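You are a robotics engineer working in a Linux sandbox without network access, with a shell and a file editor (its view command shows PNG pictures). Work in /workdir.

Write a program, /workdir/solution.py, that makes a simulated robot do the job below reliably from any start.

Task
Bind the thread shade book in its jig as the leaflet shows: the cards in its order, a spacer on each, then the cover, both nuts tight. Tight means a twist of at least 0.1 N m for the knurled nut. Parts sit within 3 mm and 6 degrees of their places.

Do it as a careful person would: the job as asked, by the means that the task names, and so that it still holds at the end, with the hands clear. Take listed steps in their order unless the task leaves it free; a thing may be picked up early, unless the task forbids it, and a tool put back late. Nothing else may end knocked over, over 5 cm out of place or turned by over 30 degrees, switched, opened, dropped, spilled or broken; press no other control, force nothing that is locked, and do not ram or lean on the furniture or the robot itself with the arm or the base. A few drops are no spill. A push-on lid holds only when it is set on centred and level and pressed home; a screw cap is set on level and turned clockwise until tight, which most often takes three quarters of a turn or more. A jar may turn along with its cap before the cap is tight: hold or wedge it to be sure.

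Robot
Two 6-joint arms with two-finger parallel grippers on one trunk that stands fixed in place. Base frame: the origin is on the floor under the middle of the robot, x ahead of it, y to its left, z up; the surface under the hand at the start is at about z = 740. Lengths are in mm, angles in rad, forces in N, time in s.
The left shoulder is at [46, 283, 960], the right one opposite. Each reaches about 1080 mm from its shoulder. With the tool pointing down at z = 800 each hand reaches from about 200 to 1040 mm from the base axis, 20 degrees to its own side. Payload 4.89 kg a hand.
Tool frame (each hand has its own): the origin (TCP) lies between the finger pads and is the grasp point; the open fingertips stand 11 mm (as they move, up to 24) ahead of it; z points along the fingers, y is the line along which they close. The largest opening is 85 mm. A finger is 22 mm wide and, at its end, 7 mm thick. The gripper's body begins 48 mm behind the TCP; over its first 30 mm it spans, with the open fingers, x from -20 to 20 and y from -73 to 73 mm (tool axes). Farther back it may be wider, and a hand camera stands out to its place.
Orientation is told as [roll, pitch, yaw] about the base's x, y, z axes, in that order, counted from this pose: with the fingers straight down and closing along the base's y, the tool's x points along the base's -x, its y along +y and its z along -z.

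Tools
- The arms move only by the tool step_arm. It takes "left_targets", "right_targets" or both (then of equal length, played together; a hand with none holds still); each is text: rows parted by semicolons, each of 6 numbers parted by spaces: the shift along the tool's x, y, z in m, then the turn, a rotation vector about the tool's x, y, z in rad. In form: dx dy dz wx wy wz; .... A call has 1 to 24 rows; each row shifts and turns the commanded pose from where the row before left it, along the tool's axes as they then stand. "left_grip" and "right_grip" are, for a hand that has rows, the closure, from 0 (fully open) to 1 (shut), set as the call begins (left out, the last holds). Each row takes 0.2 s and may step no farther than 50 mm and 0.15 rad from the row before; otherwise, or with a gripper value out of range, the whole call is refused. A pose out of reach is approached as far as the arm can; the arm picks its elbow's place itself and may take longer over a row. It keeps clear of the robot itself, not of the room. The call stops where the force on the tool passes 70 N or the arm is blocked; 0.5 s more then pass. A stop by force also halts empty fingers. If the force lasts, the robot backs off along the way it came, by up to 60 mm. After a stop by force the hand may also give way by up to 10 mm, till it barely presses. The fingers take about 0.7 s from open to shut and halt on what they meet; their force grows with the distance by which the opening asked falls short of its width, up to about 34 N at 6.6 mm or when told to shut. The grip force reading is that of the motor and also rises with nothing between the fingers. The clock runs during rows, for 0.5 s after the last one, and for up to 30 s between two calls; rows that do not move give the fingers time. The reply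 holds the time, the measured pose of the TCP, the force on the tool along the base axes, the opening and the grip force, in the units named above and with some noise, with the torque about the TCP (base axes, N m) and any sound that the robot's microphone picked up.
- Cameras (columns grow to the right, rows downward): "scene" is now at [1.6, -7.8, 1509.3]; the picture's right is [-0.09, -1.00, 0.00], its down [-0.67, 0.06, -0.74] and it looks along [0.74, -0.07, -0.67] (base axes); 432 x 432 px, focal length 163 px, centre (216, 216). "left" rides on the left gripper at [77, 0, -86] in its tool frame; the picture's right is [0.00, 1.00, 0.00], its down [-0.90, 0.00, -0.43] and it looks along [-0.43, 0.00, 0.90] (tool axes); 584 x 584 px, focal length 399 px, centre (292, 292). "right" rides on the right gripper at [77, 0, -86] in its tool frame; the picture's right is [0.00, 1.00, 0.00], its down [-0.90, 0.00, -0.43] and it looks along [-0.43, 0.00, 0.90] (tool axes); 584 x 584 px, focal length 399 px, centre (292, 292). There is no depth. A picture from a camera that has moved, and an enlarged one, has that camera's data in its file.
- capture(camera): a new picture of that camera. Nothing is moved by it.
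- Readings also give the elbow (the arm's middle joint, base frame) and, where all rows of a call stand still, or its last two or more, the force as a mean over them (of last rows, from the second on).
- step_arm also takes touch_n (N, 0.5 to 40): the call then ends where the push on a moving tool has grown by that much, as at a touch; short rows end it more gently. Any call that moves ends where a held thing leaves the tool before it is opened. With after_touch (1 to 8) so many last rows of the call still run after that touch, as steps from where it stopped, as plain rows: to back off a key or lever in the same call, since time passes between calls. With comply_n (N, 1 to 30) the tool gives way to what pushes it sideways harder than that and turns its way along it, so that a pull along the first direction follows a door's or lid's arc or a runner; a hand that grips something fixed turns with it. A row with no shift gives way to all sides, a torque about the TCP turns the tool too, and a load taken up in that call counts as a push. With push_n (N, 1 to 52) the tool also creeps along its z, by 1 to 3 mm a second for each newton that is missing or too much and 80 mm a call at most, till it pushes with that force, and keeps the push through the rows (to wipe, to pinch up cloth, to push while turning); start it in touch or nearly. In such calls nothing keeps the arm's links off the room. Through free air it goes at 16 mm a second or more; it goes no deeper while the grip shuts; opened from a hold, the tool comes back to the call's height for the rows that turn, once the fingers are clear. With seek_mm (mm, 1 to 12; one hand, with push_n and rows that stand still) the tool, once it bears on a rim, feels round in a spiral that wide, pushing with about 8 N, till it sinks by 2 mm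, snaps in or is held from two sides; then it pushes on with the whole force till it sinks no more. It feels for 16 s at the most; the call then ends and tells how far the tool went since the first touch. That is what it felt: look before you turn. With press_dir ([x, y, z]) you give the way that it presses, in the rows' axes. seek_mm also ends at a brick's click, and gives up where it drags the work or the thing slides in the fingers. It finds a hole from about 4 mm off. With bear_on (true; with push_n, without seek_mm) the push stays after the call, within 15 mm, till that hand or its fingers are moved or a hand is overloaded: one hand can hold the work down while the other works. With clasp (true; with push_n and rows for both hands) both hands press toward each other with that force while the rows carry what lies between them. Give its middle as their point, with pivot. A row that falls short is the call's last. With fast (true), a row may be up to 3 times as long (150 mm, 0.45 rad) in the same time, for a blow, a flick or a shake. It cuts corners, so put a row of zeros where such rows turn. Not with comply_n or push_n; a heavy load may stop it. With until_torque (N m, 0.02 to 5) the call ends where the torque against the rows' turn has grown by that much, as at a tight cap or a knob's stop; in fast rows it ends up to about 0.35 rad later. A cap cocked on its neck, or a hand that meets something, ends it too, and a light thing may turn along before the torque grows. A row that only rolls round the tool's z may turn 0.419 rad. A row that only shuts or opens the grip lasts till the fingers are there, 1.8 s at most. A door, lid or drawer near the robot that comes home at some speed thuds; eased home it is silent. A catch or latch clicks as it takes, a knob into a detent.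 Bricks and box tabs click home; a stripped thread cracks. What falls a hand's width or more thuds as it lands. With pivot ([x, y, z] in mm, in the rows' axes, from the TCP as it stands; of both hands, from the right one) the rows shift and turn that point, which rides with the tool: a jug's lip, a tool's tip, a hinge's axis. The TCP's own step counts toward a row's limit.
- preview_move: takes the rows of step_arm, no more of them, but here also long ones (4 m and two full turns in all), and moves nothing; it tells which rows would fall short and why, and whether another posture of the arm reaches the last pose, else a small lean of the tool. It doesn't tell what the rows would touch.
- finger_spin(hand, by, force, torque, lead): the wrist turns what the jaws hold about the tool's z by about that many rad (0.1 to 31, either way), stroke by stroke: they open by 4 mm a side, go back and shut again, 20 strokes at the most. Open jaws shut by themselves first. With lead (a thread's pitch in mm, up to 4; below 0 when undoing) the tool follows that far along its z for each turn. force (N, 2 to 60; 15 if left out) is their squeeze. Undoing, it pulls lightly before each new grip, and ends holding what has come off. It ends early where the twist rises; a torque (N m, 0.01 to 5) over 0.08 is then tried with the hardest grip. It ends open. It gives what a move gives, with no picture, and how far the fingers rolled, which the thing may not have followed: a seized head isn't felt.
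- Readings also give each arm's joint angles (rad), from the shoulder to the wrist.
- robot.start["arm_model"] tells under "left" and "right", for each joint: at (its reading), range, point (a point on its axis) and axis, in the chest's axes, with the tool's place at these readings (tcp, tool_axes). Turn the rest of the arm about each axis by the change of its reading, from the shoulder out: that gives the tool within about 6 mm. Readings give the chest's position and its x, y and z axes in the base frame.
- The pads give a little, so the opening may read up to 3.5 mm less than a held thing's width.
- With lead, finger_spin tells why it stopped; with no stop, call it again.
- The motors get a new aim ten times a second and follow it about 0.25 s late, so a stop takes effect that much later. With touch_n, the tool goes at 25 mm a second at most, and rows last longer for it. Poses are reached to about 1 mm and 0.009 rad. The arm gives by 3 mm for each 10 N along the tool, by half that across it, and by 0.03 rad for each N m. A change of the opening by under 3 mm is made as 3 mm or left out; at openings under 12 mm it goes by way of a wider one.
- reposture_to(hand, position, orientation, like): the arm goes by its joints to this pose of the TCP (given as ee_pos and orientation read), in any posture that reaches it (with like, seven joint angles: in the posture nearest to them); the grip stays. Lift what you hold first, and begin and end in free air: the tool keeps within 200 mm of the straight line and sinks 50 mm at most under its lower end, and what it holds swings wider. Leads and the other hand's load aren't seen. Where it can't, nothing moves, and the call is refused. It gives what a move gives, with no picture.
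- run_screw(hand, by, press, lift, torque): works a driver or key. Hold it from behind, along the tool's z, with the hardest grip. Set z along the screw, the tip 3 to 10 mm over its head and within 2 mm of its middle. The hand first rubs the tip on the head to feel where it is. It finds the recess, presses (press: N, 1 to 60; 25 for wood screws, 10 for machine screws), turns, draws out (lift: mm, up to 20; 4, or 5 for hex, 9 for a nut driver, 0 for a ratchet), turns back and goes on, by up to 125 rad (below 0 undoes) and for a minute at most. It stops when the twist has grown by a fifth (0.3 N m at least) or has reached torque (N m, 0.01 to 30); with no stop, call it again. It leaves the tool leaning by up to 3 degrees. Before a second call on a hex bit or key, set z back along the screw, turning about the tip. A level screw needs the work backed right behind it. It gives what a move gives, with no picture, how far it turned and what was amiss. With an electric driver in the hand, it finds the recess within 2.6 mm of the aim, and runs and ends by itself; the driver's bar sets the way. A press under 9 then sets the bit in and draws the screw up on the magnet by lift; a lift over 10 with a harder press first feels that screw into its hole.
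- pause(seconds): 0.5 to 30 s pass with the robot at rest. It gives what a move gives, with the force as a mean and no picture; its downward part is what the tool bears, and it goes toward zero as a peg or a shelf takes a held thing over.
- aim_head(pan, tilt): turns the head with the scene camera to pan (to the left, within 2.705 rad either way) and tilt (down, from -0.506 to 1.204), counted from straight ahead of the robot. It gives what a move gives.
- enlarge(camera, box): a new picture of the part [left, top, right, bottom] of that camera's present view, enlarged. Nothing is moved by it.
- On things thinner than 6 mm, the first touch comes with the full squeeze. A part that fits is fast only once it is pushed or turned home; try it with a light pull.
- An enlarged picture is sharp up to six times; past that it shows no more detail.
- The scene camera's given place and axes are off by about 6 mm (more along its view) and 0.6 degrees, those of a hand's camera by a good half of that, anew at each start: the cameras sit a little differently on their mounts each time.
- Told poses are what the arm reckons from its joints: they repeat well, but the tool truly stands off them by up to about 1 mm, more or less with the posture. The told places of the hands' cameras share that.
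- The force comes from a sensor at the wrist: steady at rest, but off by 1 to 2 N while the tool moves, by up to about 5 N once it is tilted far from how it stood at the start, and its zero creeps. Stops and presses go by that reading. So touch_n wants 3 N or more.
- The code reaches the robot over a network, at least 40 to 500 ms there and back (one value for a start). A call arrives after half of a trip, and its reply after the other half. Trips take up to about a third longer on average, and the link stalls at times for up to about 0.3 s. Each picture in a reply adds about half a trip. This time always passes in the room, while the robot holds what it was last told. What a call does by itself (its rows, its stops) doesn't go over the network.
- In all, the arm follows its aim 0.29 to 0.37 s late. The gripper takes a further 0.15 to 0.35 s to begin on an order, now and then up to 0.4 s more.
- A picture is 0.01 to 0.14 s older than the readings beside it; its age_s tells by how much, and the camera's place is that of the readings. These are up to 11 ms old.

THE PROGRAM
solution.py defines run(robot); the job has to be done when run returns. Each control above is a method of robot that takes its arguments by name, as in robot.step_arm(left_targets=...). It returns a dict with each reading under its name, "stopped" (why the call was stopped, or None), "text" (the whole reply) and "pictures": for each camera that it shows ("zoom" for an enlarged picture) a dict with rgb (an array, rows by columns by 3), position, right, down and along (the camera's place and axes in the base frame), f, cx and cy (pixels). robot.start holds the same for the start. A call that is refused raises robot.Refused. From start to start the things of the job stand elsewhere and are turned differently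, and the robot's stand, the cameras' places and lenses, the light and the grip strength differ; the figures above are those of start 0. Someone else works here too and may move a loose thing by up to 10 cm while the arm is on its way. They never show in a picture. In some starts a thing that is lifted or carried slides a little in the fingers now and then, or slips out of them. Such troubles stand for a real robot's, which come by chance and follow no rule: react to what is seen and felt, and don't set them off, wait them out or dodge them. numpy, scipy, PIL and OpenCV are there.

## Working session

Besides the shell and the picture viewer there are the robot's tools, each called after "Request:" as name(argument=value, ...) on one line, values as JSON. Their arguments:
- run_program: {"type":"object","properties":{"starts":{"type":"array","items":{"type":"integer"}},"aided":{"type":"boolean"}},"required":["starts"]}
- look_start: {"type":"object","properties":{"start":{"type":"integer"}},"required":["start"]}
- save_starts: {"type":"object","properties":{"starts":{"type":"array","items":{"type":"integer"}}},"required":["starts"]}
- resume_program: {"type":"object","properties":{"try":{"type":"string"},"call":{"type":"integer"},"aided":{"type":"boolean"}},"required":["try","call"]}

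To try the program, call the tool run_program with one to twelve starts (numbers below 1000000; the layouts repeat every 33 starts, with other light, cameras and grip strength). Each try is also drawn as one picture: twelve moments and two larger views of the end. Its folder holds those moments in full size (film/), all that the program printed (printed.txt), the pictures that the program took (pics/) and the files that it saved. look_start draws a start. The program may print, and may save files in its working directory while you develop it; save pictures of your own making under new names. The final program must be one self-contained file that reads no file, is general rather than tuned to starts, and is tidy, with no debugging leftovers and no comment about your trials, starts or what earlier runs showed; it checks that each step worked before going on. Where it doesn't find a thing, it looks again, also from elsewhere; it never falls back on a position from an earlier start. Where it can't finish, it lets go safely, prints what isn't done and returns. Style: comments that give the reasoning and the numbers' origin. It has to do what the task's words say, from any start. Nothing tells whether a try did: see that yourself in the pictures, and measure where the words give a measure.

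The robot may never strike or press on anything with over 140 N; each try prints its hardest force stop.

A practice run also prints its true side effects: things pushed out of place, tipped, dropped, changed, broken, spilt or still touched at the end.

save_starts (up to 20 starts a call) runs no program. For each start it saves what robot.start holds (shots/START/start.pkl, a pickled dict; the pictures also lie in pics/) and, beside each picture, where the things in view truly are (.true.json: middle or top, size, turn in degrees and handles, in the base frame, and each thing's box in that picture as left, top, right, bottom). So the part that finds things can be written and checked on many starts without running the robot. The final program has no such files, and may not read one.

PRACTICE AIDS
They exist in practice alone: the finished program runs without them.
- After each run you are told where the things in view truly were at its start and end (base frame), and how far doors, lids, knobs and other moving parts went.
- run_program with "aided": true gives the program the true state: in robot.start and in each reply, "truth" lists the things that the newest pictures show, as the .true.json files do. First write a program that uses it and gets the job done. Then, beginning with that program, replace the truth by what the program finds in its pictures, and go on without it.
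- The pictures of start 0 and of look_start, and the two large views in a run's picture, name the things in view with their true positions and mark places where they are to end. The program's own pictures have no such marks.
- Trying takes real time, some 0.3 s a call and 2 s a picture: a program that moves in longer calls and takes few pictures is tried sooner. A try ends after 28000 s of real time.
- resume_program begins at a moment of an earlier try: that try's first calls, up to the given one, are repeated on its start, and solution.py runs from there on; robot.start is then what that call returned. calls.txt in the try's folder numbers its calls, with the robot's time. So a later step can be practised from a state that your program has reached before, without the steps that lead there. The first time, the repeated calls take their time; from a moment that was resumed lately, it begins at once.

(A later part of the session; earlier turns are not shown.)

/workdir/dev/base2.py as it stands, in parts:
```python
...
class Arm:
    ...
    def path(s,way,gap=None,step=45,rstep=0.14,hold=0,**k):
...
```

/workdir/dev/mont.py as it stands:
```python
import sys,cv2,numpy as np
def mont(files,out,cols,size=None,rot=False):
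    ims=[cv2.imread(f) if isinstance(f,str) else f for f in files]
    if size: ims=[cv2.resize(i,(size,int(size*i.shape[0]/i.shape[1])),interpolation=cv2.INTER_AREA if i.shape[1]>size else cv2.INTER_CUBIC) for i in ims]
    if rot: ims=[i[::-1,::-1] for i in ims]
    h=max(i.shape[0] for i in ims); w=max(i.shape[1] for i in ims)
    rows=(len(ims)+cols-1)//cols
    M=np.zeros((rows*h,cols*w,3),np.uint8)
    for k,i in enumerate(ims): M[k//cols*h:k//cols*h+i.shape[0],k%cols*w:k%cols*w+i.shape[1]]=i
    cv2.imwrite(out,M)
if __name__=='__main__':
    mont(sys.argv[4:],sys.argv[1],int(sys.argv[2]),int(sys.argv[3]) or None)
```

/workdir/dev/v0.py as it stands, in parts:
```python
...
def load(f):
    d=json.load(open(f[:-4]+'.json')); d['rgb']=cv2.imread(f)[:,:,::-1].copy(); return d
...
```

Request:
run_program(starts=[1,5,6,7,11,25], aided=true)

```text
start 1: the program ran to its end; ended at 165 s after 90 calls; force stops 1, the hardest at 70 N; side effects: none; picture: runs/008_start1/film.png
truly, at the start (base frame, mm): red shade card middle [946.0, -183.0, 761.0], turned -84.0 degrees; spine spacer middle [726.0, -429.0, 760.0], turned -79.0 degrees; yellow shade card middle [938.0, 318.0, 761.0], turned -74.0 degrees; spine spacer middle [775.0, -420.0, 760.0], turned -79.0 degrees; green shade card middle [852.0, -193.0, 761.0], turned -84.0 degrees; spine spacer middle [824.0, -411.0, 760.0], turned -79.0 degrees; blue shade card middle [755.0, 266.0, 761.0], turned -74.0 degrees; spine spacer middle [874.0, -401.0, 760.0], turned -79.0 degrees; purple shade card middle [1041.0, -173.0, 761.0], turned -84.0 degrees; spine spacer middle [923.0, -392.0, 760.0], turned -79.0 degrees; stitched cover middle [847.0, 292.0, 761.0], turned -74.0 degrees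; knurled nut middle [664.0, 288.0, 746.0], turned 26.0 degrees; knurled nut middle [771.0, 11.0, 746.0], turned -40.0 degrees; spacer rest middle [824.0, -411.0, 749.0], turned -79.0 degrees; back board middle [861.0, 30.0, 770.0], turned -90.0 degrees; left card rest middle [847.0, 292.0, 749.0], turned -74.0 degrees
truly, at the end (base frame, mm): red shade card middle [946.0, -183.0, 761.0], turned -84.0 degrees; spine spacer middle [725.0, -430.0, 760.0], turned -79.0 degrees; yellow shade card middle [938.0, 318.0, 761.0], turned -74.0 degrees; spine spacer middle [775.0, -420.0, 760.0], turned -79.0 degrees; green shade card middle [852.0, -194.0, 761.0], turned -84.0 degrees; spine spacer middle [824.0, -411.0, 760.0], turned -79.0 degrees; blue shade card middle [755.0, 265.0, 761.0], turned -74.0 degrees; spine spacer middle [874.0, -401.0, 760.0], turned -79.0 degrees; purple shade card middle [1041.0, -173.0, 761.0], turned -84.0 degrees; spine spacer middle [923.0, -392.0, 760.0], turned -79.0 degrees; stitched cover middle [855.0, 294.0, 761.0], turned -74.0 degrees; knurled nut middle [771.0, 11.0, 746.0], turned -40.0 degrees; spacer rest middle [824.0, -411.0, 749.0], turned -79.0 degrees; left card rest middle [847.0, 292.0, 749.0], turned -74.0 degrees
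 dr [-2.  -2.7 -1.5] F [0.2, 0.3, 0.6] 85.2 0.0 
survey 20.2 [860.3, -252.9, 1058.8] dp [ 0.3  0.1 -0.6] dr [ 0.   0.  -0.2] F [0.2, -0.3, 1.0] 85.2 0.0 
jig 27.1 [854.4, 63.5, 811.3] dp [-6.6 -3.5 -2.3] dr [ 2.  -6.1 -2.3] F [-1.4, -0.4, 1.1] 85.2 0.1 
jig 29.5 [854.8, 21.5, 835.6] dp [-6.2 -3.6 -1.8] dr [ 3.  -2.   5.2] F [0.4, 0.1, 0.0] 85.2 0.0 
jig 34.0 [826.5, 41.8, 839.4] dp [-6.1 -3.7 -1.8] dr [-1.4 -2.6  3. ] F [0.0, -0.8, 0.7] 85.2 0.2 
jig 36.5 [819.1, 26.3, 898.7] dp [-6.8 -3.7 -1.9] dr [ 5. -2.  2.] F [-0.2, 0.2, 0.1] 85.2 0.0 
jig 45.3 [860.3, -6.4, 813.8] dp [-0.7  0.6  0.2] dr [ 2.   1.7 -2.2] F [-0.3, -0.2, 1.6] 85.2 0.1 
jig 47.5 [861.1, 18.1, 836.7] dp [0.1 0.2 0. ] dr [ 1.   2.9 -2.6] F [0.0, 0.1, 0.4] 85.2 0.0 
jig 52.3 [832.7, 14.8, 841.9] dp [0.1 0.3 0.7] dr [ 2.9  2.7 -5. ] F [-0.1, 0.3, 0.2] 85.2 0.1 
jig 54.8 [825.5, 29.9, 900.7] dp [-0.4 -0.1  0.1] dr [-0. -2. -5.] F [-0.1, 0.2, 0.4] 85.2 0.0 
lift 67.9 [846.0, 291.7, 820.5] dp [-1.  -0.3 -0.5] dr [  3.3 -26.1   0. ] F [-0.3, 0.7, -0.4] 0.0 30.2 
over 70.4 [859.6, 30.1, 818.8] dp [-1.4  0.1 -2.2] dr [ 11.  -26.    3.1] F [0.7, 1.0, -0.2] 0.0 30.0 
back 74.2 [846.8, 292.0, 786.7] dp [-0.2  0.   9.7] dr [  5.8 -27.5   2. ] F [-8.0, 0.1, 20.9] 0.0 30.1 
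lift 89.1 [753.1, 269.6, 819.0] dp [-0.8 -0.2 -3.8] dr [  6.5 -26.7   1.5] F [-0.6, 0.4, 0.1] 58.0 41.4 
over 91.6 [859.8, 34.0, 820.1] dp [-1.2  0.  -2.7] dr [  3.9 -29.4   1.1] F [-0.8, 0.3, -0.1] 58.0 41.5 
back 95.5 [753.6, 269.8, 775.5] dp [-0.3 -0.  -3.3] dr [  7.6 -30.4  -0.7] F [-0.8, 0.2, 0.6] 58.0 41.6 
lift 110.0 [853.1, -203.3, 824.0] dp [ 0.1 -0.4  0.2] dr [ 5.   0.5 -6.9] F [-0.2, 0.3, 1.6] 58.0 41.8 
over 112.2 [862.2, 19.4, 824.4] dp [ 1.2 -0.7  0.6] dr [-0.   0.  -7.2] F [0.1, 0.2, 1.6] 58.0 42.1 
back 117.6 [853.2, -203.8, 780.0] dp [ 0.2 -0.9  0.2] dr [-1.8 -1.9 -5.9] F [-0.1, -0.2, 1.5] 58.0 41.5 
lift 131.0 [727.5, -441.7, 827.7] dp [-0.9 -0.5 -0.4] dr [ 0.3 -1.7 -4.2] F [-0.6, -0.1, 0.9] 16.8 42.3 
over 134.5 [882.9, 16.9, 828.1] dp [ 1.4 -0.7  0. ] dr [ 2.  -2.6 -3.7] F [-0.2, -0.7, 1.4] 16.8 41.4 
back 141.1 [727.6, -441.8, 784.1] dp [-0.8 -0.6  0. ] dr [ 2.5 -2.2 -2.7] F [-0.3, 0.2, 2.1] 16.8 42.2 
lift 153.2 [724.7, -429.2, 824.9] dp [-1.3 -0.2 -1. ] dr [ 3.5 -2.4 -1.2] F [-0.2, -0.3, -0.5] 16.8 41.9 
over 155.9 [881.4, -171.3, 826.8] dp [-0.1 -1.3  0.9] dr [ 4.  -5.  -3.2] F [-0.6, -0.8, -0.6] 16.8 41.7 
back 159.9 [725.0, -429.3, 781.4] dp [-1.  -0.3 -0.5] dr [ 2.9 -4.5 -7.2] F [-0.3, 0.5, 0.1] 16.8 41.9

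start 5: the program ran to its end; ended at 157 s after 90 calls; force stops 0; side effects: none; picture: runs/008_start5/film.png
truly, at the start (base frame, mm): red shade card middle [865.0, -99.0, 761.0], turned -80.0 degrees; spine spacer middle [714.0, -322.0, 760.0], turned -78.0 degrees; yellow shade card middle [952.0, 352.0, 761.0], turned -80.0 degrees; spine spacer middle [763.0, -312.0, 760.0], turned -78.0 degrees; green shade card middle [772.0, -115.0, 761.0], turned -80.0 degrees; spine spacer middle [811.0, -301.0, 760.0], turned -78.0 degrees; blue shade card middle [765.0, 318.0, 761.0], turned -80.0 degrees; spine spacer middle [860.0, -290.0, 760.0], turned -78.0 degrees; purple shade card middle [959.0, -83.0, 761.0], turned -80.0 degrees; spine spacer middle [909.0, -279.0, 760.0], turned -78.0 degrees; stitched cover middle [858.0, 335.0, 761.0], turned -80.0 degrees; knurled nut middle [792.0, 190.0, 746.0], turned 156.0 degrees; knurled nut middle [769.0, 458.0, 746.0], turned -102.0 degrees; left card rest middle [858.0, 335.0, 749.0], turned -80.0 degrees; back board middle [811.0, 80.0, 770.0], turned -90.0 degrees; spacer rest middle [811.0, -301.0, 749.0], turned -78.0 degrees
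truly, at the end (base frame, mm): red shade card middle [865.0, -99.0, 761.0], turned -80.0 degrees; spine spacer middle [712.0, -323.0, 760.0], turned -78.0 degrees; yellow shade card middle [952.0, 352.0, 761.0], turned -80.0 degrees; spine spacer middle [763.0, -312.0, 760.0], turned -78.0 degrees; green shade card middle [770.0, -115.0, 761.0], turned -81.0 degrees; spine spacer middle [811.0, -301.0, 760.0], turned -78.0 degrees; blue shade card middle [766.0, 319.0, 761.0], turned -80.0 degrees; spine spacer middle [860.0, -290.0, 760.0], turned -78.0 degrees; purple shade card middle [959.0, -83.0, 761.0], turned -80.0 degrees; spine spacer middle [909.0, -279.0, 760.0], turned -78.0 degrees; stitched cover middle [869.0, 337.0, 761.0], turned -81.0 degrees; spacer rest middle [811.0, -301.0, 749.0], turned -78.0 degrees; left card rest middle [858.0, 335.0, 749.0], turned -80.0 degrees
-0.4 -0.1  0.1] dr [ 0.  -1.8  0.9] F [0.2, -0.3, 0.4] 85.2 0.0 
survey 20.1 [859.9, -252.1, 1058.8] dp [-0.1  0.9 -0.6] dr [ 0.  -1.8  2.9] F [0.8, 0.7, 0.4] 85.2 0.0 
jig 27.3 [804.4, 113.0, 811.4] dp [-6.6 -4.  -2.2] dr [ 4.  -2.6 -0.3] F [0.6, 0.3, 0.0] 85.2 0.0 
jig 29.6 [804.7, 70.8, 835.1] dp [-6.3 -4.3 -2.3] dr [ 2.  -2.   0.2] F [-0.5, 0.3, -0.2] 85.2 0.1 
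jig 34.0 [776.1, 91.7, 838.9] dp [-6.5 -3.8 -2.3] dr [-1.4 -2.6  4. ] F [-0.2, -0.7, -0.4] 85.2 0.1 
jig 36.3 [768.3, 76.1, 898.1] dp [-7.6 -3.9 -2.5] dr [ 0. -5.  5.] F [-0.7, 0.2, -0.4] 85.2 0.1 
jig 43.9 [810.4, 44.1, 814.3] dp [-0.6  1.1  0.7] dr [-2.   1.7 -4.2] F [0.6, 0.7, 0.3] 85.2 0.0 
jig 46.9 [809.9, 68.6, 837.4] dp [-1.1  0.7  0.7] dr [ 1.  -0.  -1.2] F [0.4, 0.6, 0.2] 85.2 0.1 
jig 51.6 [782.3, 64.4, 841.5] dp [-0.3 -0.1  0.3] dr [ 3.1 -1.7  1.5] F [-0.8, 0.5, 0.0] 85.2 0.1 
jig 53.9 [775.0, 80.7, 901.1] dp [-0.9  0.7  0.5] dr [ 2.  2. -3.] F [-0.3, 0.5, 0.0] 85.2 0.0 
lift 66.6 [857.7, 335.1, 820.0] dp [-0.3  0.1 -1. ] dr [  2.1 -11.8  -0.3] F [-0.1, 0.1, -0.5] 0.0 30.2 
over 69.0 [810.4, 79.7, 819.5] dp [-0.6 -0.3 -1.5] dr [ -2.  -14.    0.2] F [0.0, 0.5, 0.2] 0.0 30.1 
back 72.7 [858.2, 334.7, 786.5] dp [ 0.2 -0.3  9.5] dr [  2.8 -15.8  -3.3] F [-5.5, 0.0, 19.6] 0.0 28.2 
lift 87.4 [764.3, 321.9, 820.6] dp [-0.  -0.  -2.2] dr [  2.9 -10.4   2.9] F [0.5, 0.0, -0.2] 58.0 37.5 
over 90.0 [810.8, 83.8, 820.8] dp [-0.2 -0.2 -2. ] dr [  5.  -10.8   4.4] F [0.2, 0.7, -0.5] 58.0 38.1 
back 93.7 [764.7, 322.2, 777.1] dp [ 0.4  0.3 -1.7] dr [  0.4 -13.9  -4.5] F [-0.5, 0.6, 0.9] 58.0 37.9 
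lift 107.5 [771.1, -123.7, 823.7] dp [-2.6  1.1 -0.1] dr [2.  0.4 3.3] F [0.4, 1.2, -0.4] 58.0 37.9 
over 109.8 [807.7, 71.6, 824.4] dp [-3.3  1.5  0.6] dr [ 4.  -0.  -0.2] F [0.6, 0.9, 0.2] 58.0 37.2 
back 113.2 [770.7, -124.0, 781.4] dp [-3.   0.8  1.6] dr [ 7.6 -3.  -0.2] F [0.2, 1.0, 2.2] 58.0 37.2 
lift 126.6 [714.2, -333.4, 828.4] dp [-2.4  0.7  0.3] dr [-0.   0.   0.4] F [0.4, 1.1, -0.8] 16.8 37.8 
over 129.8 [828.1, 68.6, 828.8] dp [-3.4  1.   0.7] dr [-2.  -1.7  1.8] F [0.1, 0.8, -0.1] 16.8 38.0 
back 134.3 [714.3, -333.2, 784.3] dp [-2.3  0.9  0.2] dr [1.1 4.7 1.8] F [0.7, 1.2, 0.3] 16.8 38.1 
lift 146.5 [711.2, -321.5, 826.0] dp [-2.8  0.5  0.1] dr [2.9 5.7 1.4] F [-0.6, 0.5, 0.5] 16.8 37.8 
over 148.9 [827.9, -119.3, 825.9] dp [-3.6  0.7 -0. ] dr [3.  3.  3.8] F [-0.6, 0.3, 0.5] 16.8 37.2 
back 152.6 [711.3, -321.6, 783.3] dp [-2.7  0.4  1.4] dr [-0.8  3.9  3.4] F [-0.8, 0.9, 3.1] 16.8 37.8

start 6: the program ran to its end; ended at 146 s after 90 calls; force stops 0; side effects: none; picture: runs/008_start6/film.png
truly, at the start (base frame, mm): red shade card middle [849.0, -102.0, 761.0], turned -88.0 degrees; spine spacer middle [683.0, -350.0, 760.0], turned -76.0 degrees; yellow shade card middle [938.0, 325.0, 761.0], turned -93.0 degrees; spine spacer middle [731.0, -338.0, 760.0], turned -76.0 degrees; green shade card middle [754.0, -104.0, 761.0], turned -88.0 degrees; spine spacer middle [780.0, -327.0, 760.0], turned -76.0 degrees; blue shade card middle [748.0, 336.0, 761.0], turned -93.0 degrees; spine spacer middle [828.0, -315.0, 760.0], turned -76.0 degrees; purple shade card middle [944.0, -99.0, 761.0], turned -88.0 degrees; spine spacer middle [877.0, -303.0, 760.0], turned -76.0 degrees; stitched cover middle [843.0, 330.0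, 761.0], turned -93.0 degrees; knurled nut middle [740.0, 213.0, 746.0], turned -93.0 degrees; spacer rest middle [780.0, -327.0, 749.0], turned -76.0 degrees; left card rest middle [843.0, 330.0, 749.0], turned -93.0 degrees; back board middle [811.0, 80.0, 770.0], turned -90.0 degrees; right card rest middle [849.0, -102.0, 749.0], turned -88.0 degrees
truly, at the end (base frame, mm): red shade card middle [849.0, -102.0, 761.0], turned -88.0 degrees; spine spacer middle [682.0, -350.0, 760.0], turned -76.0 degrees; yellow shade card middle [938.0, 325.0, 761.0], turned -93.0 degrees; spine spacer middle [731.0, -338.0, 760.0], turned -76.0 degrees; green shade card middle [754.0, -104.0, 761.0], turned -88.0 degrees; spine spacer middle [780.0, -327.0, 760.0], turned -76.0 degrees; blue shade card middle [743.0, 336.0, 761.0], turned -93.0 degrees; spine spacer middle [828.0, -315.0, 760.0], turned -76.0 degrees; purple shade card middle [944.0, -99.0, 761.0], turned -88.0 degrees; spine spacer middle [877.0, -303.0, 760.0], turned -76.0 degrees; stitched cover middle [838.0, 330.0, 761.0], turned -92.0 degrees; knurled nut middle [892.0, 88.0, 746.0], turned -180.0 degrees; knurled nut middle [740.0, 213.0, 746.0], turned -93.0 degrees; spacer rest middle [780.0, -327.0, 749.0], turned -76.0 degrees; left card rest middle [843.0, 330.0, 749.0], turned -93.0 degrees
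dp [-0.1  0.4  0. ] dr [ 0.  -1.8  1.9] F [0.3, 0.3, 0.9] 85.1 0.0 
survey 18.9 [859.8, -252.6, 1058.7] dp [-0.2  0.4 -0.7] dr [ 0.  -1.8  1.9] F [0.4, -0.2, 0.9] 85.1 0.0 
jig 24.9 [805.2, 114.0, 810.6] dp [-5.8 -3.  -3. ] dr [ 0.  -4.3  5.7] F [-0.2, -0.9, 0.3] 85.1 0.1 
jig 26.9 [806.2, 71.8, 834.6] dp [-4.8 -3.3 -2.8] dr [ 2.  -7.   5.2] F [0.0, 0.3, -0.3] 85.1 0.0 
jig 31.2 [777.1, 91.9, 838.3] dp [-5.5 -3.6 -2.9] dr [-2.6 -8.8  4.5] F [0.9, -0.3, -0.3] 85.1 0.1 
jig 33.2 [770.2, 76.6, 898.1] dp [-5.7 -3.4 -2.5] dr [ 3. -7.  5.] F [0.1, 0.2, -0.6] 85.1 0.0 
jig 41.6 [809.9, 43.6, 814.2] dp [-1.1  0.6  0.6] dr [ 2.  -1.7 -4.2] F [-1.3, 0.2, 0.7] 85.1 0.0 
jig 43.4 [810.2, 68.4, 836.8] dp [-0.8  0.5  0.1] dr [2.  0.  1.8] F [-0.1, 0.0, 0.0] 85.1 0.0 
jig 47.9 [782.0, 64.5, 841.2] dp [-0.6  0.  -0. ] dr [ 4.1 -3.5 -3.5] F [-0.2, 0.3, 1.0] 85.1 0.0 
jig 49.9 [775.1, 80.1, 900.4] dp [-0.8  0.1 -0.2] dr [ 3. -2. -6.] F [-0.2, -0.6, 1.0] 85.1 0.0 
lift 62.4 [837.2, 326.8, 818.5] dp [-5.8 -3.2 -2.5] dr [ 1.9 -2.1  3.6] F [0.1, -0.2, -1.0] 57.9 28.6 
over 64.7 [806.1, 76.5, 818.9] dp [-4.9 -3.5 -2.1] dr [-6.  -9.   0.2] F [0.3, 0.8, -0.3] 57.9 28.8 
back 68.1 [837.7, 326.9, 774.7] dp [-5.3 -3.1 -2.3] dr [ 1.6 -7.1  1.6] F [0.0, 0.4, 1.5] 57.9 28.5 
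lift 80.7 [742.8, 335.9, 820.0] dp [-5.4 -4.1 -2.8] dr [-1.4 -6.8  3. ] F [-0.2, -0.7, -1.0] 57.9 28.2 
over 83.0 [805.9, 80.2, 820.2] dp [-5.1 -3.8 -2.6] dr [-2.  -3.9  3. ] F [-0.1, 0.0, -0.1] 57.9 28.4 
back 86.4 [742.5, 336.2, 776.0] dp [-5.7 -3.8 -2.8] dr [ 0.8 -4.   4.4] F [-0.1, -0.3, 0.2] 57.9 28.5 
lift 99.3 [754.2, -113.8, 823.6] dp [-0.1  0.1 -0.2] dr [-1.9 -2.7 -6.6] F [-0.7, 0.9, -0.4] 57.9 29.2 
over 101.4 [811.1, 70.1, 824.4] dp [0.1 0.  0.6] dr [ 2.  -3.5 -5.2] F [-0.4, 0.0, 0.6] 57.9 29.1 
back 104.6 [754.2, -113.8, 780.2] dp [-0.1  0.1  0.4] dr [ 2.1 -4.3 -4.6] F [-0.1, 0.9, 0.8] 57.9 28.5 
lift 117.2 [684.8, -361.9, 827.9] dp [-1.2  0.1 -0.2] dr [ 0.4 -1.7 -4.5] F [-0.4, 1.1, 0.1] 16.8 28.4 
over 120.5 [830.7, 67.1, 827.4] dp [-0.8 -0.5 -0.7] dr [ 2.  -6.1  0.3] F [0.5, 0.8, 0.1] 16.8 28.3 
back 124.9 [684.5, -361.9, 783.9] dp [-1.5  0.1 -0.2] dr [3.5 2.6 0.4] F [0.3, 0.3, 0.2] 16.8 28.8 
lift 135.7 [681.7, -350.0, 826.1] dp [-1.3  0.   0.2] dr [ 0.5 -1.9 -5.5] F [0.9, -0.2, -0.8] 16.8 28.7 
over 138.3 [830.1, -120.3, 826.2] dp [-1.4 -0.3  0.3] dr [-2.   2.  -3.2] F [-0.3, -0.1, 0.2] 16.8 28.8 
back 141.9 [681.6, -350.2, 781.9] dp [-1.4 -0.2 -0. ] dr [ 3.9  1.  -0.5] F [0.5, -0.1, 1.1] 16.8 29.2

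start 7: the program ran to its end; ended at 170 s after 90 calls; force stops 0; side effects: none; picture: runs/008_start7/film.png
truly, at the start (base frame, mm): red shade card middle [908.0, -220.0, 761.0], turned -91.0 degrees; spine spacer middle [858.0, -479.0, 760.0], turned -61.0 degrees; yellow shade card middle [918.0, 171.0, 761.0], turned -87.0 degrees; spine spacer middle [902.0, -454.0, 760.0], turned -61.0 degrees; green shade card middle [813.0, -219.0, 761.0], turned -91.0 degrees; spine spacer middle [946.0, -430.0, 760.0], turned -61.0 degrees; blue shade card middle [728.0, 161.0, 761.0], turned -87.0 degrees; spine spacer middle [990.0, -406.0, 760.0], turned -61.0 degrees; purple shade card middle [1003.0, -221.0, 761.0], turned -91.0 degrees; spine spacer middle [1034.0, -382.0, 760.0], turned -61.0 degrees; stitched cover middle [823.0, 166.0, 761.0], turned -87.0 degrees; knurled nut middle [756.0, 310.0, 746.0], turned -58.0 degrees; left card rest middle [823.0, 166.0, 749.0], turned -87.0 degrees; back board middle [811.0, -20.0, 770.0], turned -90.0 degrees
truly, at the end (base frame, mm): red shade card middle [908.0, -220.0, 761.0], turned -91.0 degrees; spine spacer middle [857.0, -479.0, 760.0], turned -61.0 degrees; yellow shade card middle [918.0, 171.0, 761.0], turned -87.0 degrees; spine spacer middle [902.0, -454.0, 760.0], turned -61.0 degrees; green shade card middle [811.0, -218.0, 761.0], turned -91.0 degrees; spine spacer middle [946.0, -430.0, 760.0], turned -61.0 degrees; blue shade card middle [728.0, 161.0, 761.0], turned -87.0 degrees; spine spacer middle [990.0, -406.0, 760.0], turned -61.0 degrees; purple shade card middle [1003.0, -221.0, 761.0], turned -91.0 degrees; spine spacer middle [1034.0, -382.0, 760.0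], turned -61.0 degrees; stitched cover middle [837.0, 166.0, 761.0], turned -88.0 degrees; spacer rest middle [946.0, -430.0, 749.0], turned -61.0 degrees
p [ 0.2  0.3 -0.5] dr [2.  1.8 2.7] F [0.0, 0.6, 0.2] 85.2 0.0 
jig 28.8 [806.3, 14.0, 811.5] dp [-4.7 -3.  -2.1] dr [ 2.  -4.3  0.7] F [0.0, -1.2, 0.1] 85.2 0.1 
jig 31.2 [805.3, -27.8, 834.5] dp [-5.7 -2.9 -2.9] dr [-2.  -5.   0.2] F [-0.1, -0.3, 0.2] 85.2 0.1 
jig 35.8 [778.1, -7.6, 838.1] dp [-4.5 -3.1 -3.1] dr [ 0.2 -5.8  3.7] F [1.2, -1.7, -0.3] 85.2 0.1 
jig 38.3 [770.4, -23.1, 897.9] dp [-5.5 -3.1 -2.7] dr [ 1. -6.  2.] F [0.1, 0.1, -0.2] 85.2 0.1 
jig 46.6 [810.3, -56.5, 813.9] dp [-0.7  0.5  0.3] dr [-0.   0.  -3.2] F [0.6, -0.1, -0.3] 85.2 0.0 
jig 48.9 [810.4, -32.1, 837.7] dp [-0.6  0.   1. ] dr [ 1.  1. -1.] F [0.1, 0.3, -0.3] 85.2 0.0 
jig 53.7 [782.0, -35.0, 841.0] dp [-0.6  0.5 -0.2] dr [ 0.7  2.7 -3.5] F [0.8, -0.2, 0.5] 85.2 0.0 
jig 56.1 [774.6, -20.2, 900.7] dp [-1.3 -0.2  0.1] dr [ 3. -2. -5.] F [0.5, 0.2, -0.6] 85.2 0.0 
lift 68.8 [820.6, 164.1, 791.1] dp [0. 0. 0.] dr [  3.2 -22.9   3.8] F [0.1, -0.3, -0.1] 0.0 21.1 stopped in row 1 (left hand): the held thing left the tool; the commanded pose is now the 
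over 71.1 [810.8, -20.7, 820.2] dp [-0.2 -0.7 -0.8] dr [  7.1 -23.    8.1] F [0.5, -0.3, 0.2] 0.0 21.3 
back 75.6 [823.0, 164.9, 786.7] dp [ 0.  -1.1  9.7] dr [  3.4 -25.9   2.8] F [-5.2, 1.2, 20.8] 0.0 21.0 
lift 92.0 [727.2, 163.9, 820.3] dp [-0.6 -1.1 -2.5] dr [  4.1 -21.4   2.2] F [-0.2, -0.4, -0.3] 58.1 25.6 
over 94.2 [810.9, -16.4, 821.1] dp [-0.1 -0.4 -1.7] dr [  6.  -22.6   4.7] F [-0.2, -0.2, -0.5] 58.1 26.3 
back 97.8 [727.8, 164.5, 776.0] dp [ 0.  -0.5 -2.8] dr [  6.2 -24.2   2.7] F [-0.1, -1.1, 0.0] 58.1 25.9 
lift 112.7 [810.4, -227.8, 823.4] dp [-2.4  1.1 -0.4] dr [1.  1.7 1.2] F [1.2, 0.2, -0.9] 58.1 26.1 
over 114.9 [809.2, -28.5, 823.3] dp [-1.8  1.4 -0.5] dr [-2.   6.1  2.3] F [1.4, -0.1, -0.7] 58.1 26.1 
back 120.3 [810.4, -227.7, 779.1] dp [-2.4  1.2 -0.7] dr [ 0.   1.7 -0.8] F [1.3, 0.0, -0.5] 58.1 25.8 
lift 133.6 [862.0, -488.8, 827.3] dp [-2.   1.  -0.8] dr [ 3.5  1.9 -0.3] F [1.2, 0.7, -1.8] 16.8 25.9 
over 137.0 [829.9, -31.4, 828.0] dp [-1.6  1.  -0.1] dr [ 0.   2.6 -1.7] F [0.8, -0.5, -0.6] 16.8 26.3 
back 143.6 [861.5, -488.7, 784.0] dp [-2.5  1.1 -0.1] dr [2.2 4.2 0.1] F [0.7, 0.7, -0.6] 16.8 25.9 
lift 157.3 [828.3, -19.0, 826.5] dp [-1.7  1.   0.6] dr [-0.   5.   1.8] F [1.1, -0.2, -0.7] 0.0 19.1 
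over 159.5 [830.2, -219.0, 825.3] dp [-1.3  1.  -0.6] dr [-0.   5.   1.8] F [0.8, 0.1, -1.0] 0.0 19.9 
back 163.4 [828.3, -18.7, 781.4] dp [-1.7  1.3 -0.5] dr [-0.   5.   1.8] F [1.0, 0.2, -0.1] 0.0 19.3

start 11: the program ran to its end; ended at 184 s after 90 calls; force stops 0; side effects: none; picture: runs/008_start11/film.png
truly, at the start (base frame, mm): red shade card middle [901.0, -37.0, 761.0], turned -93.0 degrees; spine spacer middle [803.0, -259.0, 760.0], turned -86.0 degrees; yellow shade card middle [965.0, 374.0, 761.0], turned -85.0 degrees; spine spacer middle [853.0, -256.0, 760.0], turned -86.0 degrees; green shade card middle [806.0, -33.0, 761.0], turned -93.0 degrees; spine spacer middle [903.0, -253.0, 760.0], turned -86.0 degrees; blue shade card middle [776.0, 357.0, 761.0], turned -85.0 degrees; spine spacer middle [953.0, -250.0, 760.0], turned -86.0 degrees; purple shade card middle [996.0, -42.0, 761.0], turned -93.0 degrees; spine spacer middle [1003.0, -246.0, 760.0], turned -86.0 degrees; stitched cover middle [870.0, 365.0, 761.0], turned -85.0 degrees; knurled nut middle [805.0, 524.0, 746.0], turned 116.0 degrees; back board middle [811.0, 180.0, 770.0], turned -90.0 degrees; spacer rest middle [903.0, -253.0, 749.0], turned -86.0 degrees; left card rest middle [870.0, 365.0, 749.0], turned -85.0 degrees; right card rest middle [901.0, -37.0, 749.0], turned -93.0 degrees
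truly, at the end (base frame, mm): red shade card middle [901.0, -37.0, 761.0], turned -93.0 degrees; spine spacer middle [803.0, -259.0, 760.0], turned -86.0 degrees; yellow shade card middle [965.0, 374.0, 761.0], turned -85.0 degrees; spine spacer middle [853.0, -256.0, 760.0], turned -86.0 degrees; green shade card middle [806.0, -33.0, 761.0], turned -93.0 degrees; spine spacer middle [903.0, -253.0, 760.0], turned -86.0 degrees; blue shade card middle [776.0, 356.0, 761.0], turned -85.0 degrees; spine spacer middle [953.0, -250.0, 760.0], turned -86.0 degrees; purple shade card middle [996.0, -42.0, 761.0], turned -93.0 degrees; spine spacer middle [1003.0, -246.0, 760.0], turned -86.0 degrees; stitched cover middle [881.0, 367.0, 761.0], turned -83.0 degrees; left card rest middle [871.0, 365.0, 749.0], turned -85.0 degrees
ey 22.8 [859.2, -252.7, 1058.7] dp [-0.8  0.3 -0.7] dr [1.  1.8 4.6] F [-0.1, -0.5, 0.2] 85.2 0.0 
jig 31.2 [804.3, 215.0, 809.8] dp [-6.7 -2.  -3.8] dr [5.  1.8 6.2] F [0.9, 1.1, -0.7] 85.2 0.1 
jig 34.1 [804.1, 172.4, 833.5] dp [-6.9 -2.7 -3.9] dr [ 3.  -3.   3.2] F [0.2, 0.1, 0.3] 85.2 0.0 
jig 39.2 [775.8, 193.1, 837.4] dp [-6.8 -2.4 -3.8] dr [ 1.6 -3.1  2.7] F [0.3, 0.7, 0.3] 85.2 0.0 
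jig 42.1 [768.4, 177.2, 897.2] dp [-7.5 -2.8 -3.4] dr [ 5. -3.  5.] F [0.1, 0.3, -0.3] 85.2 0.1 
jig 51.9 [807.9, 143.1, 815.3] dp [-3.1  0.1  1.7] dr [2.  2.6 5.3] F [-0.4, -0.3, 0.2] 85.2 0.1 
jig 54.8 [805.9, 167.3, 837.9] dp [-5.1 -0.6  1.2] dr [8.  0.  3.8] F [0.3, -0.3, 0.4] 85.2 0.0 
jig 60.1 [779.3, 165.3, 843.0] dp [-3.3  0.8  1.8] dr [2.2 0.1 6.5] F [-0.1, -0.3, 0.1] 85.2 0.1 
jig 62.5 [773.8, 175.1, 884.8] dp [ -2.1  -4.9 -15.8] dr [ 24.  -78.5 152.6] F [0.0, -0.3, 0.3] 85.2 0.1 
lift 78.4 [870.2, 364.5, 820.3] dp [ 0.2 -0.5 -0.7] dr [  1.  -11.    2.9] F [0.3, 0.2, -0.2] 0.0 32.3 
over 80.8 [811.9, 179.6, 820.2] dp [ 0.9 -0.4 -0.8] dr [  2.  -13.    5.2] F [0.3, 0.5, 0.2] 0.0 32.1 
back 85.0 [870.7, 364.8, 786.5] dp [ 0.7 -0.2  9.5] dr [  1.  -12.   -0.1] F [-5.7, 0.0, 19.4] 0.0 29.9 
lift 101.4 [775.1, 360.5, 821.5] dp [-0.6 -0.5 -1.3] dr [-2.4 -7.1  4.3] F [0.8, 0.8, -0.8] 57.9 39.8 
over 103.9 [811.3, 183.4, 821.9] dp [ 0.3 -0.6 -0.9] dr [-3.  -8.8  2. ] F [0.7, 1.0, -0.6] 57.9 39.3 
back 108.3 [776.3, 360.3, 777.8] dp [ 0.6 -0.7 -1. ] dr [-3.2 -9.1  3.7] F [0.5, 0.5, -0.3] 57.9 39.8 
lift 123.8 [726.2, -32.2, 836.1] dp [-79.3  10.7  12.3] dr [ 19.5 -83.7 184.7] F [-0.3, -0.2, -0.1] 0.0 21.0 
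over 126.4 [692.2, 178.8, 838.4] dp [-118.8    8.7   14.6] dr [ 19.9 -84.9 180.5] F [-0.2, -0.1, 0.1] 0.0 21.5 
back 131.0 [730.1, -31.0, 792.3] dp [-75.4  11.9  12.5] dr [ 21.3 -83.6 180.6] F [-0.1, -0.3, 0.2] 0.0 21.1 
lift 147.1 [766.1, -256.5, 837.3] dp [-37.8  14.9   9.2] dr [ 17.5 -82.4 183.6] F [-0.3, -0.6, -0.3] 0.0 32.2 
over 150.6 [713.2, 180.1, 845.0] dp [-118.3   12.5   16.9] dr [ 20.  -77.9 182.5] F [-0.5, -0.1, 0.2] 0.0 32.7 
back 155.9 [769.8, -255.9, 793.7] dp [-34.1  15.5   9.6] dr [ 17.5 -81.6 186.1] F [-0.1, -0.4, 0.6] 0.0 32.5 
lift 170.9 [762.6, -245.4, 835.1] dp [-40.4  13.6   9.2] dr [ 18.1 -85.3 186.7] F [0.5, 0.1, 0.1] 0.0 29.1 
over 173.5 [747.1, -4.3, 840.0] dp [-84.4  15.7  14.1] dr [ 16.5 -80.9 184.3] F [0.2, -0.2, 0.0] 0.0 29.7 
back 178.0 [766.1, -243.5, 791.5] dp [-36.9  15.5   9.6] dr [ 20.9 -84.9 182.6] F [-0.2, -0.3, 0.1] 0.0 29.4

start 25: the program ran to its end; ended at 166 s after 90 calls; force stops 1, the hardest at 83 N; side effects: none; picture: runs/008_start25/film.png
truly, at the start (base frame, mm): red shade card middle [860.0, -67.0, 761.0], turned -92.0 degrees; spine spacer middle [714.0, -322.0, 760.0], turned -79.0 degrees; yellow shade card middle [957.0, 314.0, 761.0], turned -101.0 degrees; spine spacer middle [763.0, -313.0, 760.0], turned -79.0 degrees; green shade card middle [765.0, -64.0, 761.0], turned -92.0 degrees; spine spacer middle [812.0, -304.0, 760.0], turned -79.0 degrees; blue shade card middle [771.0, 352.0, 761.0], turned -101.0 degrees; spine spacer middle [861.0, -295.0, 760.0], turned -79.0 degrees; purple shade card middle [955.0, -70.0, 761.0], turned -92.0 degrees; spine spacer middle [911.0, -286.0, 760.0], turned -79.0 degrees; stitched cover middle [864.0, 333.0, 761.0], turned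 -101.0 degrees; knurled nut middle [753.0, 586.0, 746.0], turned 16.0 degrees; knurled nut middle [765.0, 140.0, 746.0], turned 100.0 degrees; spacer rest middle [812.0, -304.0, 749.0], turned -79.0 degrees; left card rest middle [864.0, 333.0, 749.0], turned -101.0 degrees; back board middle [861.0, 130.0, 770.0], turned -90.0 degrees
truly, at the end (base frame, mm): red shade card middle [860.0, -67.0, 761.0], turned -92.0 degrees; spine spacer middle [745.0, -314.0, 760.0], turned -78.0 degrees; yellow shade card middle [957.0, 314.0, 761.0], turned -101.0 degrees; spine spacer middle [764.0, -313.0, 760.0], turned -79.0 degrees; green shade card middle [704.0, -63.0, 754.0], turned -92.0 degrees; spine spacer middle [813.0, -304.0, 760.0], turned -79.0 degrees; blue shade card middle [772.0, 352.0, 761.0], turned -101.0 degrees; spine spacer middle [862.0, -295.0, 760.0], turned -79.0 degrees; purple shade card middle [955.0, -70.0, 761.0], turned -92.0 degrees; spine spacer middle [911.0, -286.0, 760.0], turned -79.0 degrees; stitched cover middle [860.0, 314.0, 761.0], turned -96.0 degrees; knurled nut middle [765.0, 140.0, 746.0], turned 100.0 degrees; spacer rest middle [813.0, -304.0, 749.0], turned -79.0 degrees; left card rest middle [864.0, 333.0, 749.0], turned -101.0 degrees
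7] F [-0.3, 0.6, 0.5] 85.2 0.1 
jig 29.2 [854.8, 122.0, 834.5] dp [-6.2 -3.1 -2.9] dr [-1.  -7.   1.2] F [0.9, 0.4, -0.1] 85.2 0.1 
jig 33.6 [826.4, 142.4, 838.1] dp [-6.2 -3.1 -3.1] dr [ 0.9 -8.5  4.3] F [1.9, -0.7, 0.2] 85.2 0.0 
jig 35.9 [819.1, 126.9, 898.1] dp [-6.8 -3.1 -2.5] dr [-3. -7.  2.] F [0.5, -0.1, -0.6] 85.2 0.0 
jig 43.8 [861.1, 94.2, 813.5] dp [ 0.1  1.2 -0.1] dr [-0.   0.  -0.2] F [-1.2, -0.4, -0.8] 85.2 0.1 
jig 45.6 [860.5, 110.5, 828.5] dp [-0.5 -7.4 -8.2] dr [111.   -1.8   1.3] F [-0.3, -0.2, -0.2] 85.2 0.0 
jig 51.2 [832.1, 106.0, 833.2] dp [-0.5 -8.5 -8. ] dr [108.5  -1.7  -5. ] F [-0.2, -0.5, -0.1] 85.2 0.1 
jig 53.0 [824.1, 113.8, 886.8] dp [ -1.8 -16.2 -13.8] dr [115.8 -32.4  47. ] F [-0.3, -0.1, -0.5] 85.2 0.1 
lift 66.9 [857.8, 329.6, 819.0] dp [-6.2 -3.4 -2. ] dr [-1.3 -6.9  3.2] F [1.0, 0.5, -0.3] 58.0 36.3 
over 69.2 [855.1, 127.2, 818.6] dp [-5.9 -2.8 -2.4] dr [-5.  -7.   2.2] F [0.6, 0.5, 0.0] 58.0 35.7 
back 72.7 [864.9, 332.3, 786.7] dp [ 0.9 -0.7  9.7] dr [ -2.3 -11.8   1.2] F [-3.9, -1.0, 18.1] 0.0 26.2 
lift 87.2 [771.6, 355.7, 822.0] dp [-0.2 -0.2 -0.8] dr [-2.7 -8.5 -0. ] F [0.6, 0.6, -0.4] 58.0 35.7 
over 89.7 [861.2, 133.1, 823.0] dp [ 0.2 -0.9  0.2] dr [ 1.  -4.9  1.2] F [0.5, 1.0, 0.2] 58.0 35.7 
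back 95.2 [772.6, 354.7, 777.6] dp [ 0.8 -1.2 -1.2] dr [ -1.1 -10.8  -1.6] F [0.1, 0.8, 1.2] 58.0 35.8 
lift 113.1 [775.2, -82.8, 785.1] dp [0. 0. 0.] dr [116.9 -33.7  44.7] F [-0.4, -0.7, -1.2] 14.8 13.6 stopped in row 4 (right hand): the held thing left the tool; the commanded pose is now the
over 115.4 [849.2, 117.6, 850.3] dp [-11.8  -2.5  26.5] dr [113.2 -33.9  43.2] F [-0.8, -0.3, -1.4] 0.0 28.1 
back 119.7 [764.7, -73.3, 786.2] dp [0.  0.6 6.4] dr [120.  -36.8  45.5] F [-2.0, -0.7, 12.0] 0.0 25.9 
lift 134.7 [716.3, -340.2, 823.0] dp [0. 0. 0.] dr [127.7 -15.2  41.2] F [-0.8, 0.1, -1.5] 0.0 25.6 stopped in row 3 (right hand): the held thing left the tool; the commanded pose is now the
over 138.1 [861.6, 119.8, 888.8] dp [-19.9   2.2  60.7] dr [129.4 -12.3  45.2] F [-0.4, -0.2, -1.1] 0.0 25.0 
back 142.8 [716.3, -329.3, 786.7] dp [-0.1  4.9  2.6] dr [130.6 -10.3  41.8] F [-1.8, 0.1, 2.3] 0.0 25.0 
lift 155.3 [713.1, -322.3, 828.2] dp [-0.9 -0.3  2.3] dr [124.1 -11.   39.6] F [-0.2, 0.4, -0.7] 0.0 28.9 
over 157.9 [869.2, -65.9, 862.5] dp [-12.3   4.1  36.6] dr [124.3 -14.4  40.7] F [-0.6, 0.0, -0.5] 0.0 29.0 
back 161.7 [713.9, -316.7, 784.0] dp [-0.1  5.3  2.1] dr [130.1 -14.6  42.1] F [-0.3, 0.4, 0.2] 0.0 28.9
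```

```bash
cd /workdir; python3 - <<'E'
import sys,pickle; sys.path.insert(0,'dev')
from mont import mont
ims=[]
for s in (1,5,6,7,11,25):
    log,T,st=pickle.load(open(f'runs/008_start{s}/log.pkl','rb'))
    ims+=[log[1][2]['rgb'][:,:,::-1],log[3][2]['rgb'][:,:,::-1]]
print(log[0][5]); print([l[0] for l in log])
mont(ims,'/tmp/m.png',4,440)
E
```

```text
['stopped', 'text', 'taken', 'truth', 'pictures']
['survey', 'survey', 'survey', 'survey', 'jig', 'jig', 'jig', 'jig', 'jig', 'jig', 'jig', 'jig', 'pre stitched cover', 'held stitched cover', 'pre blue shade card', 'held blue shade card', 'pre green shade card', 'held green shade card', 'pre spine spacer', 'held spine spacer', 'pre spine spacer', 'held spine spacer']
```

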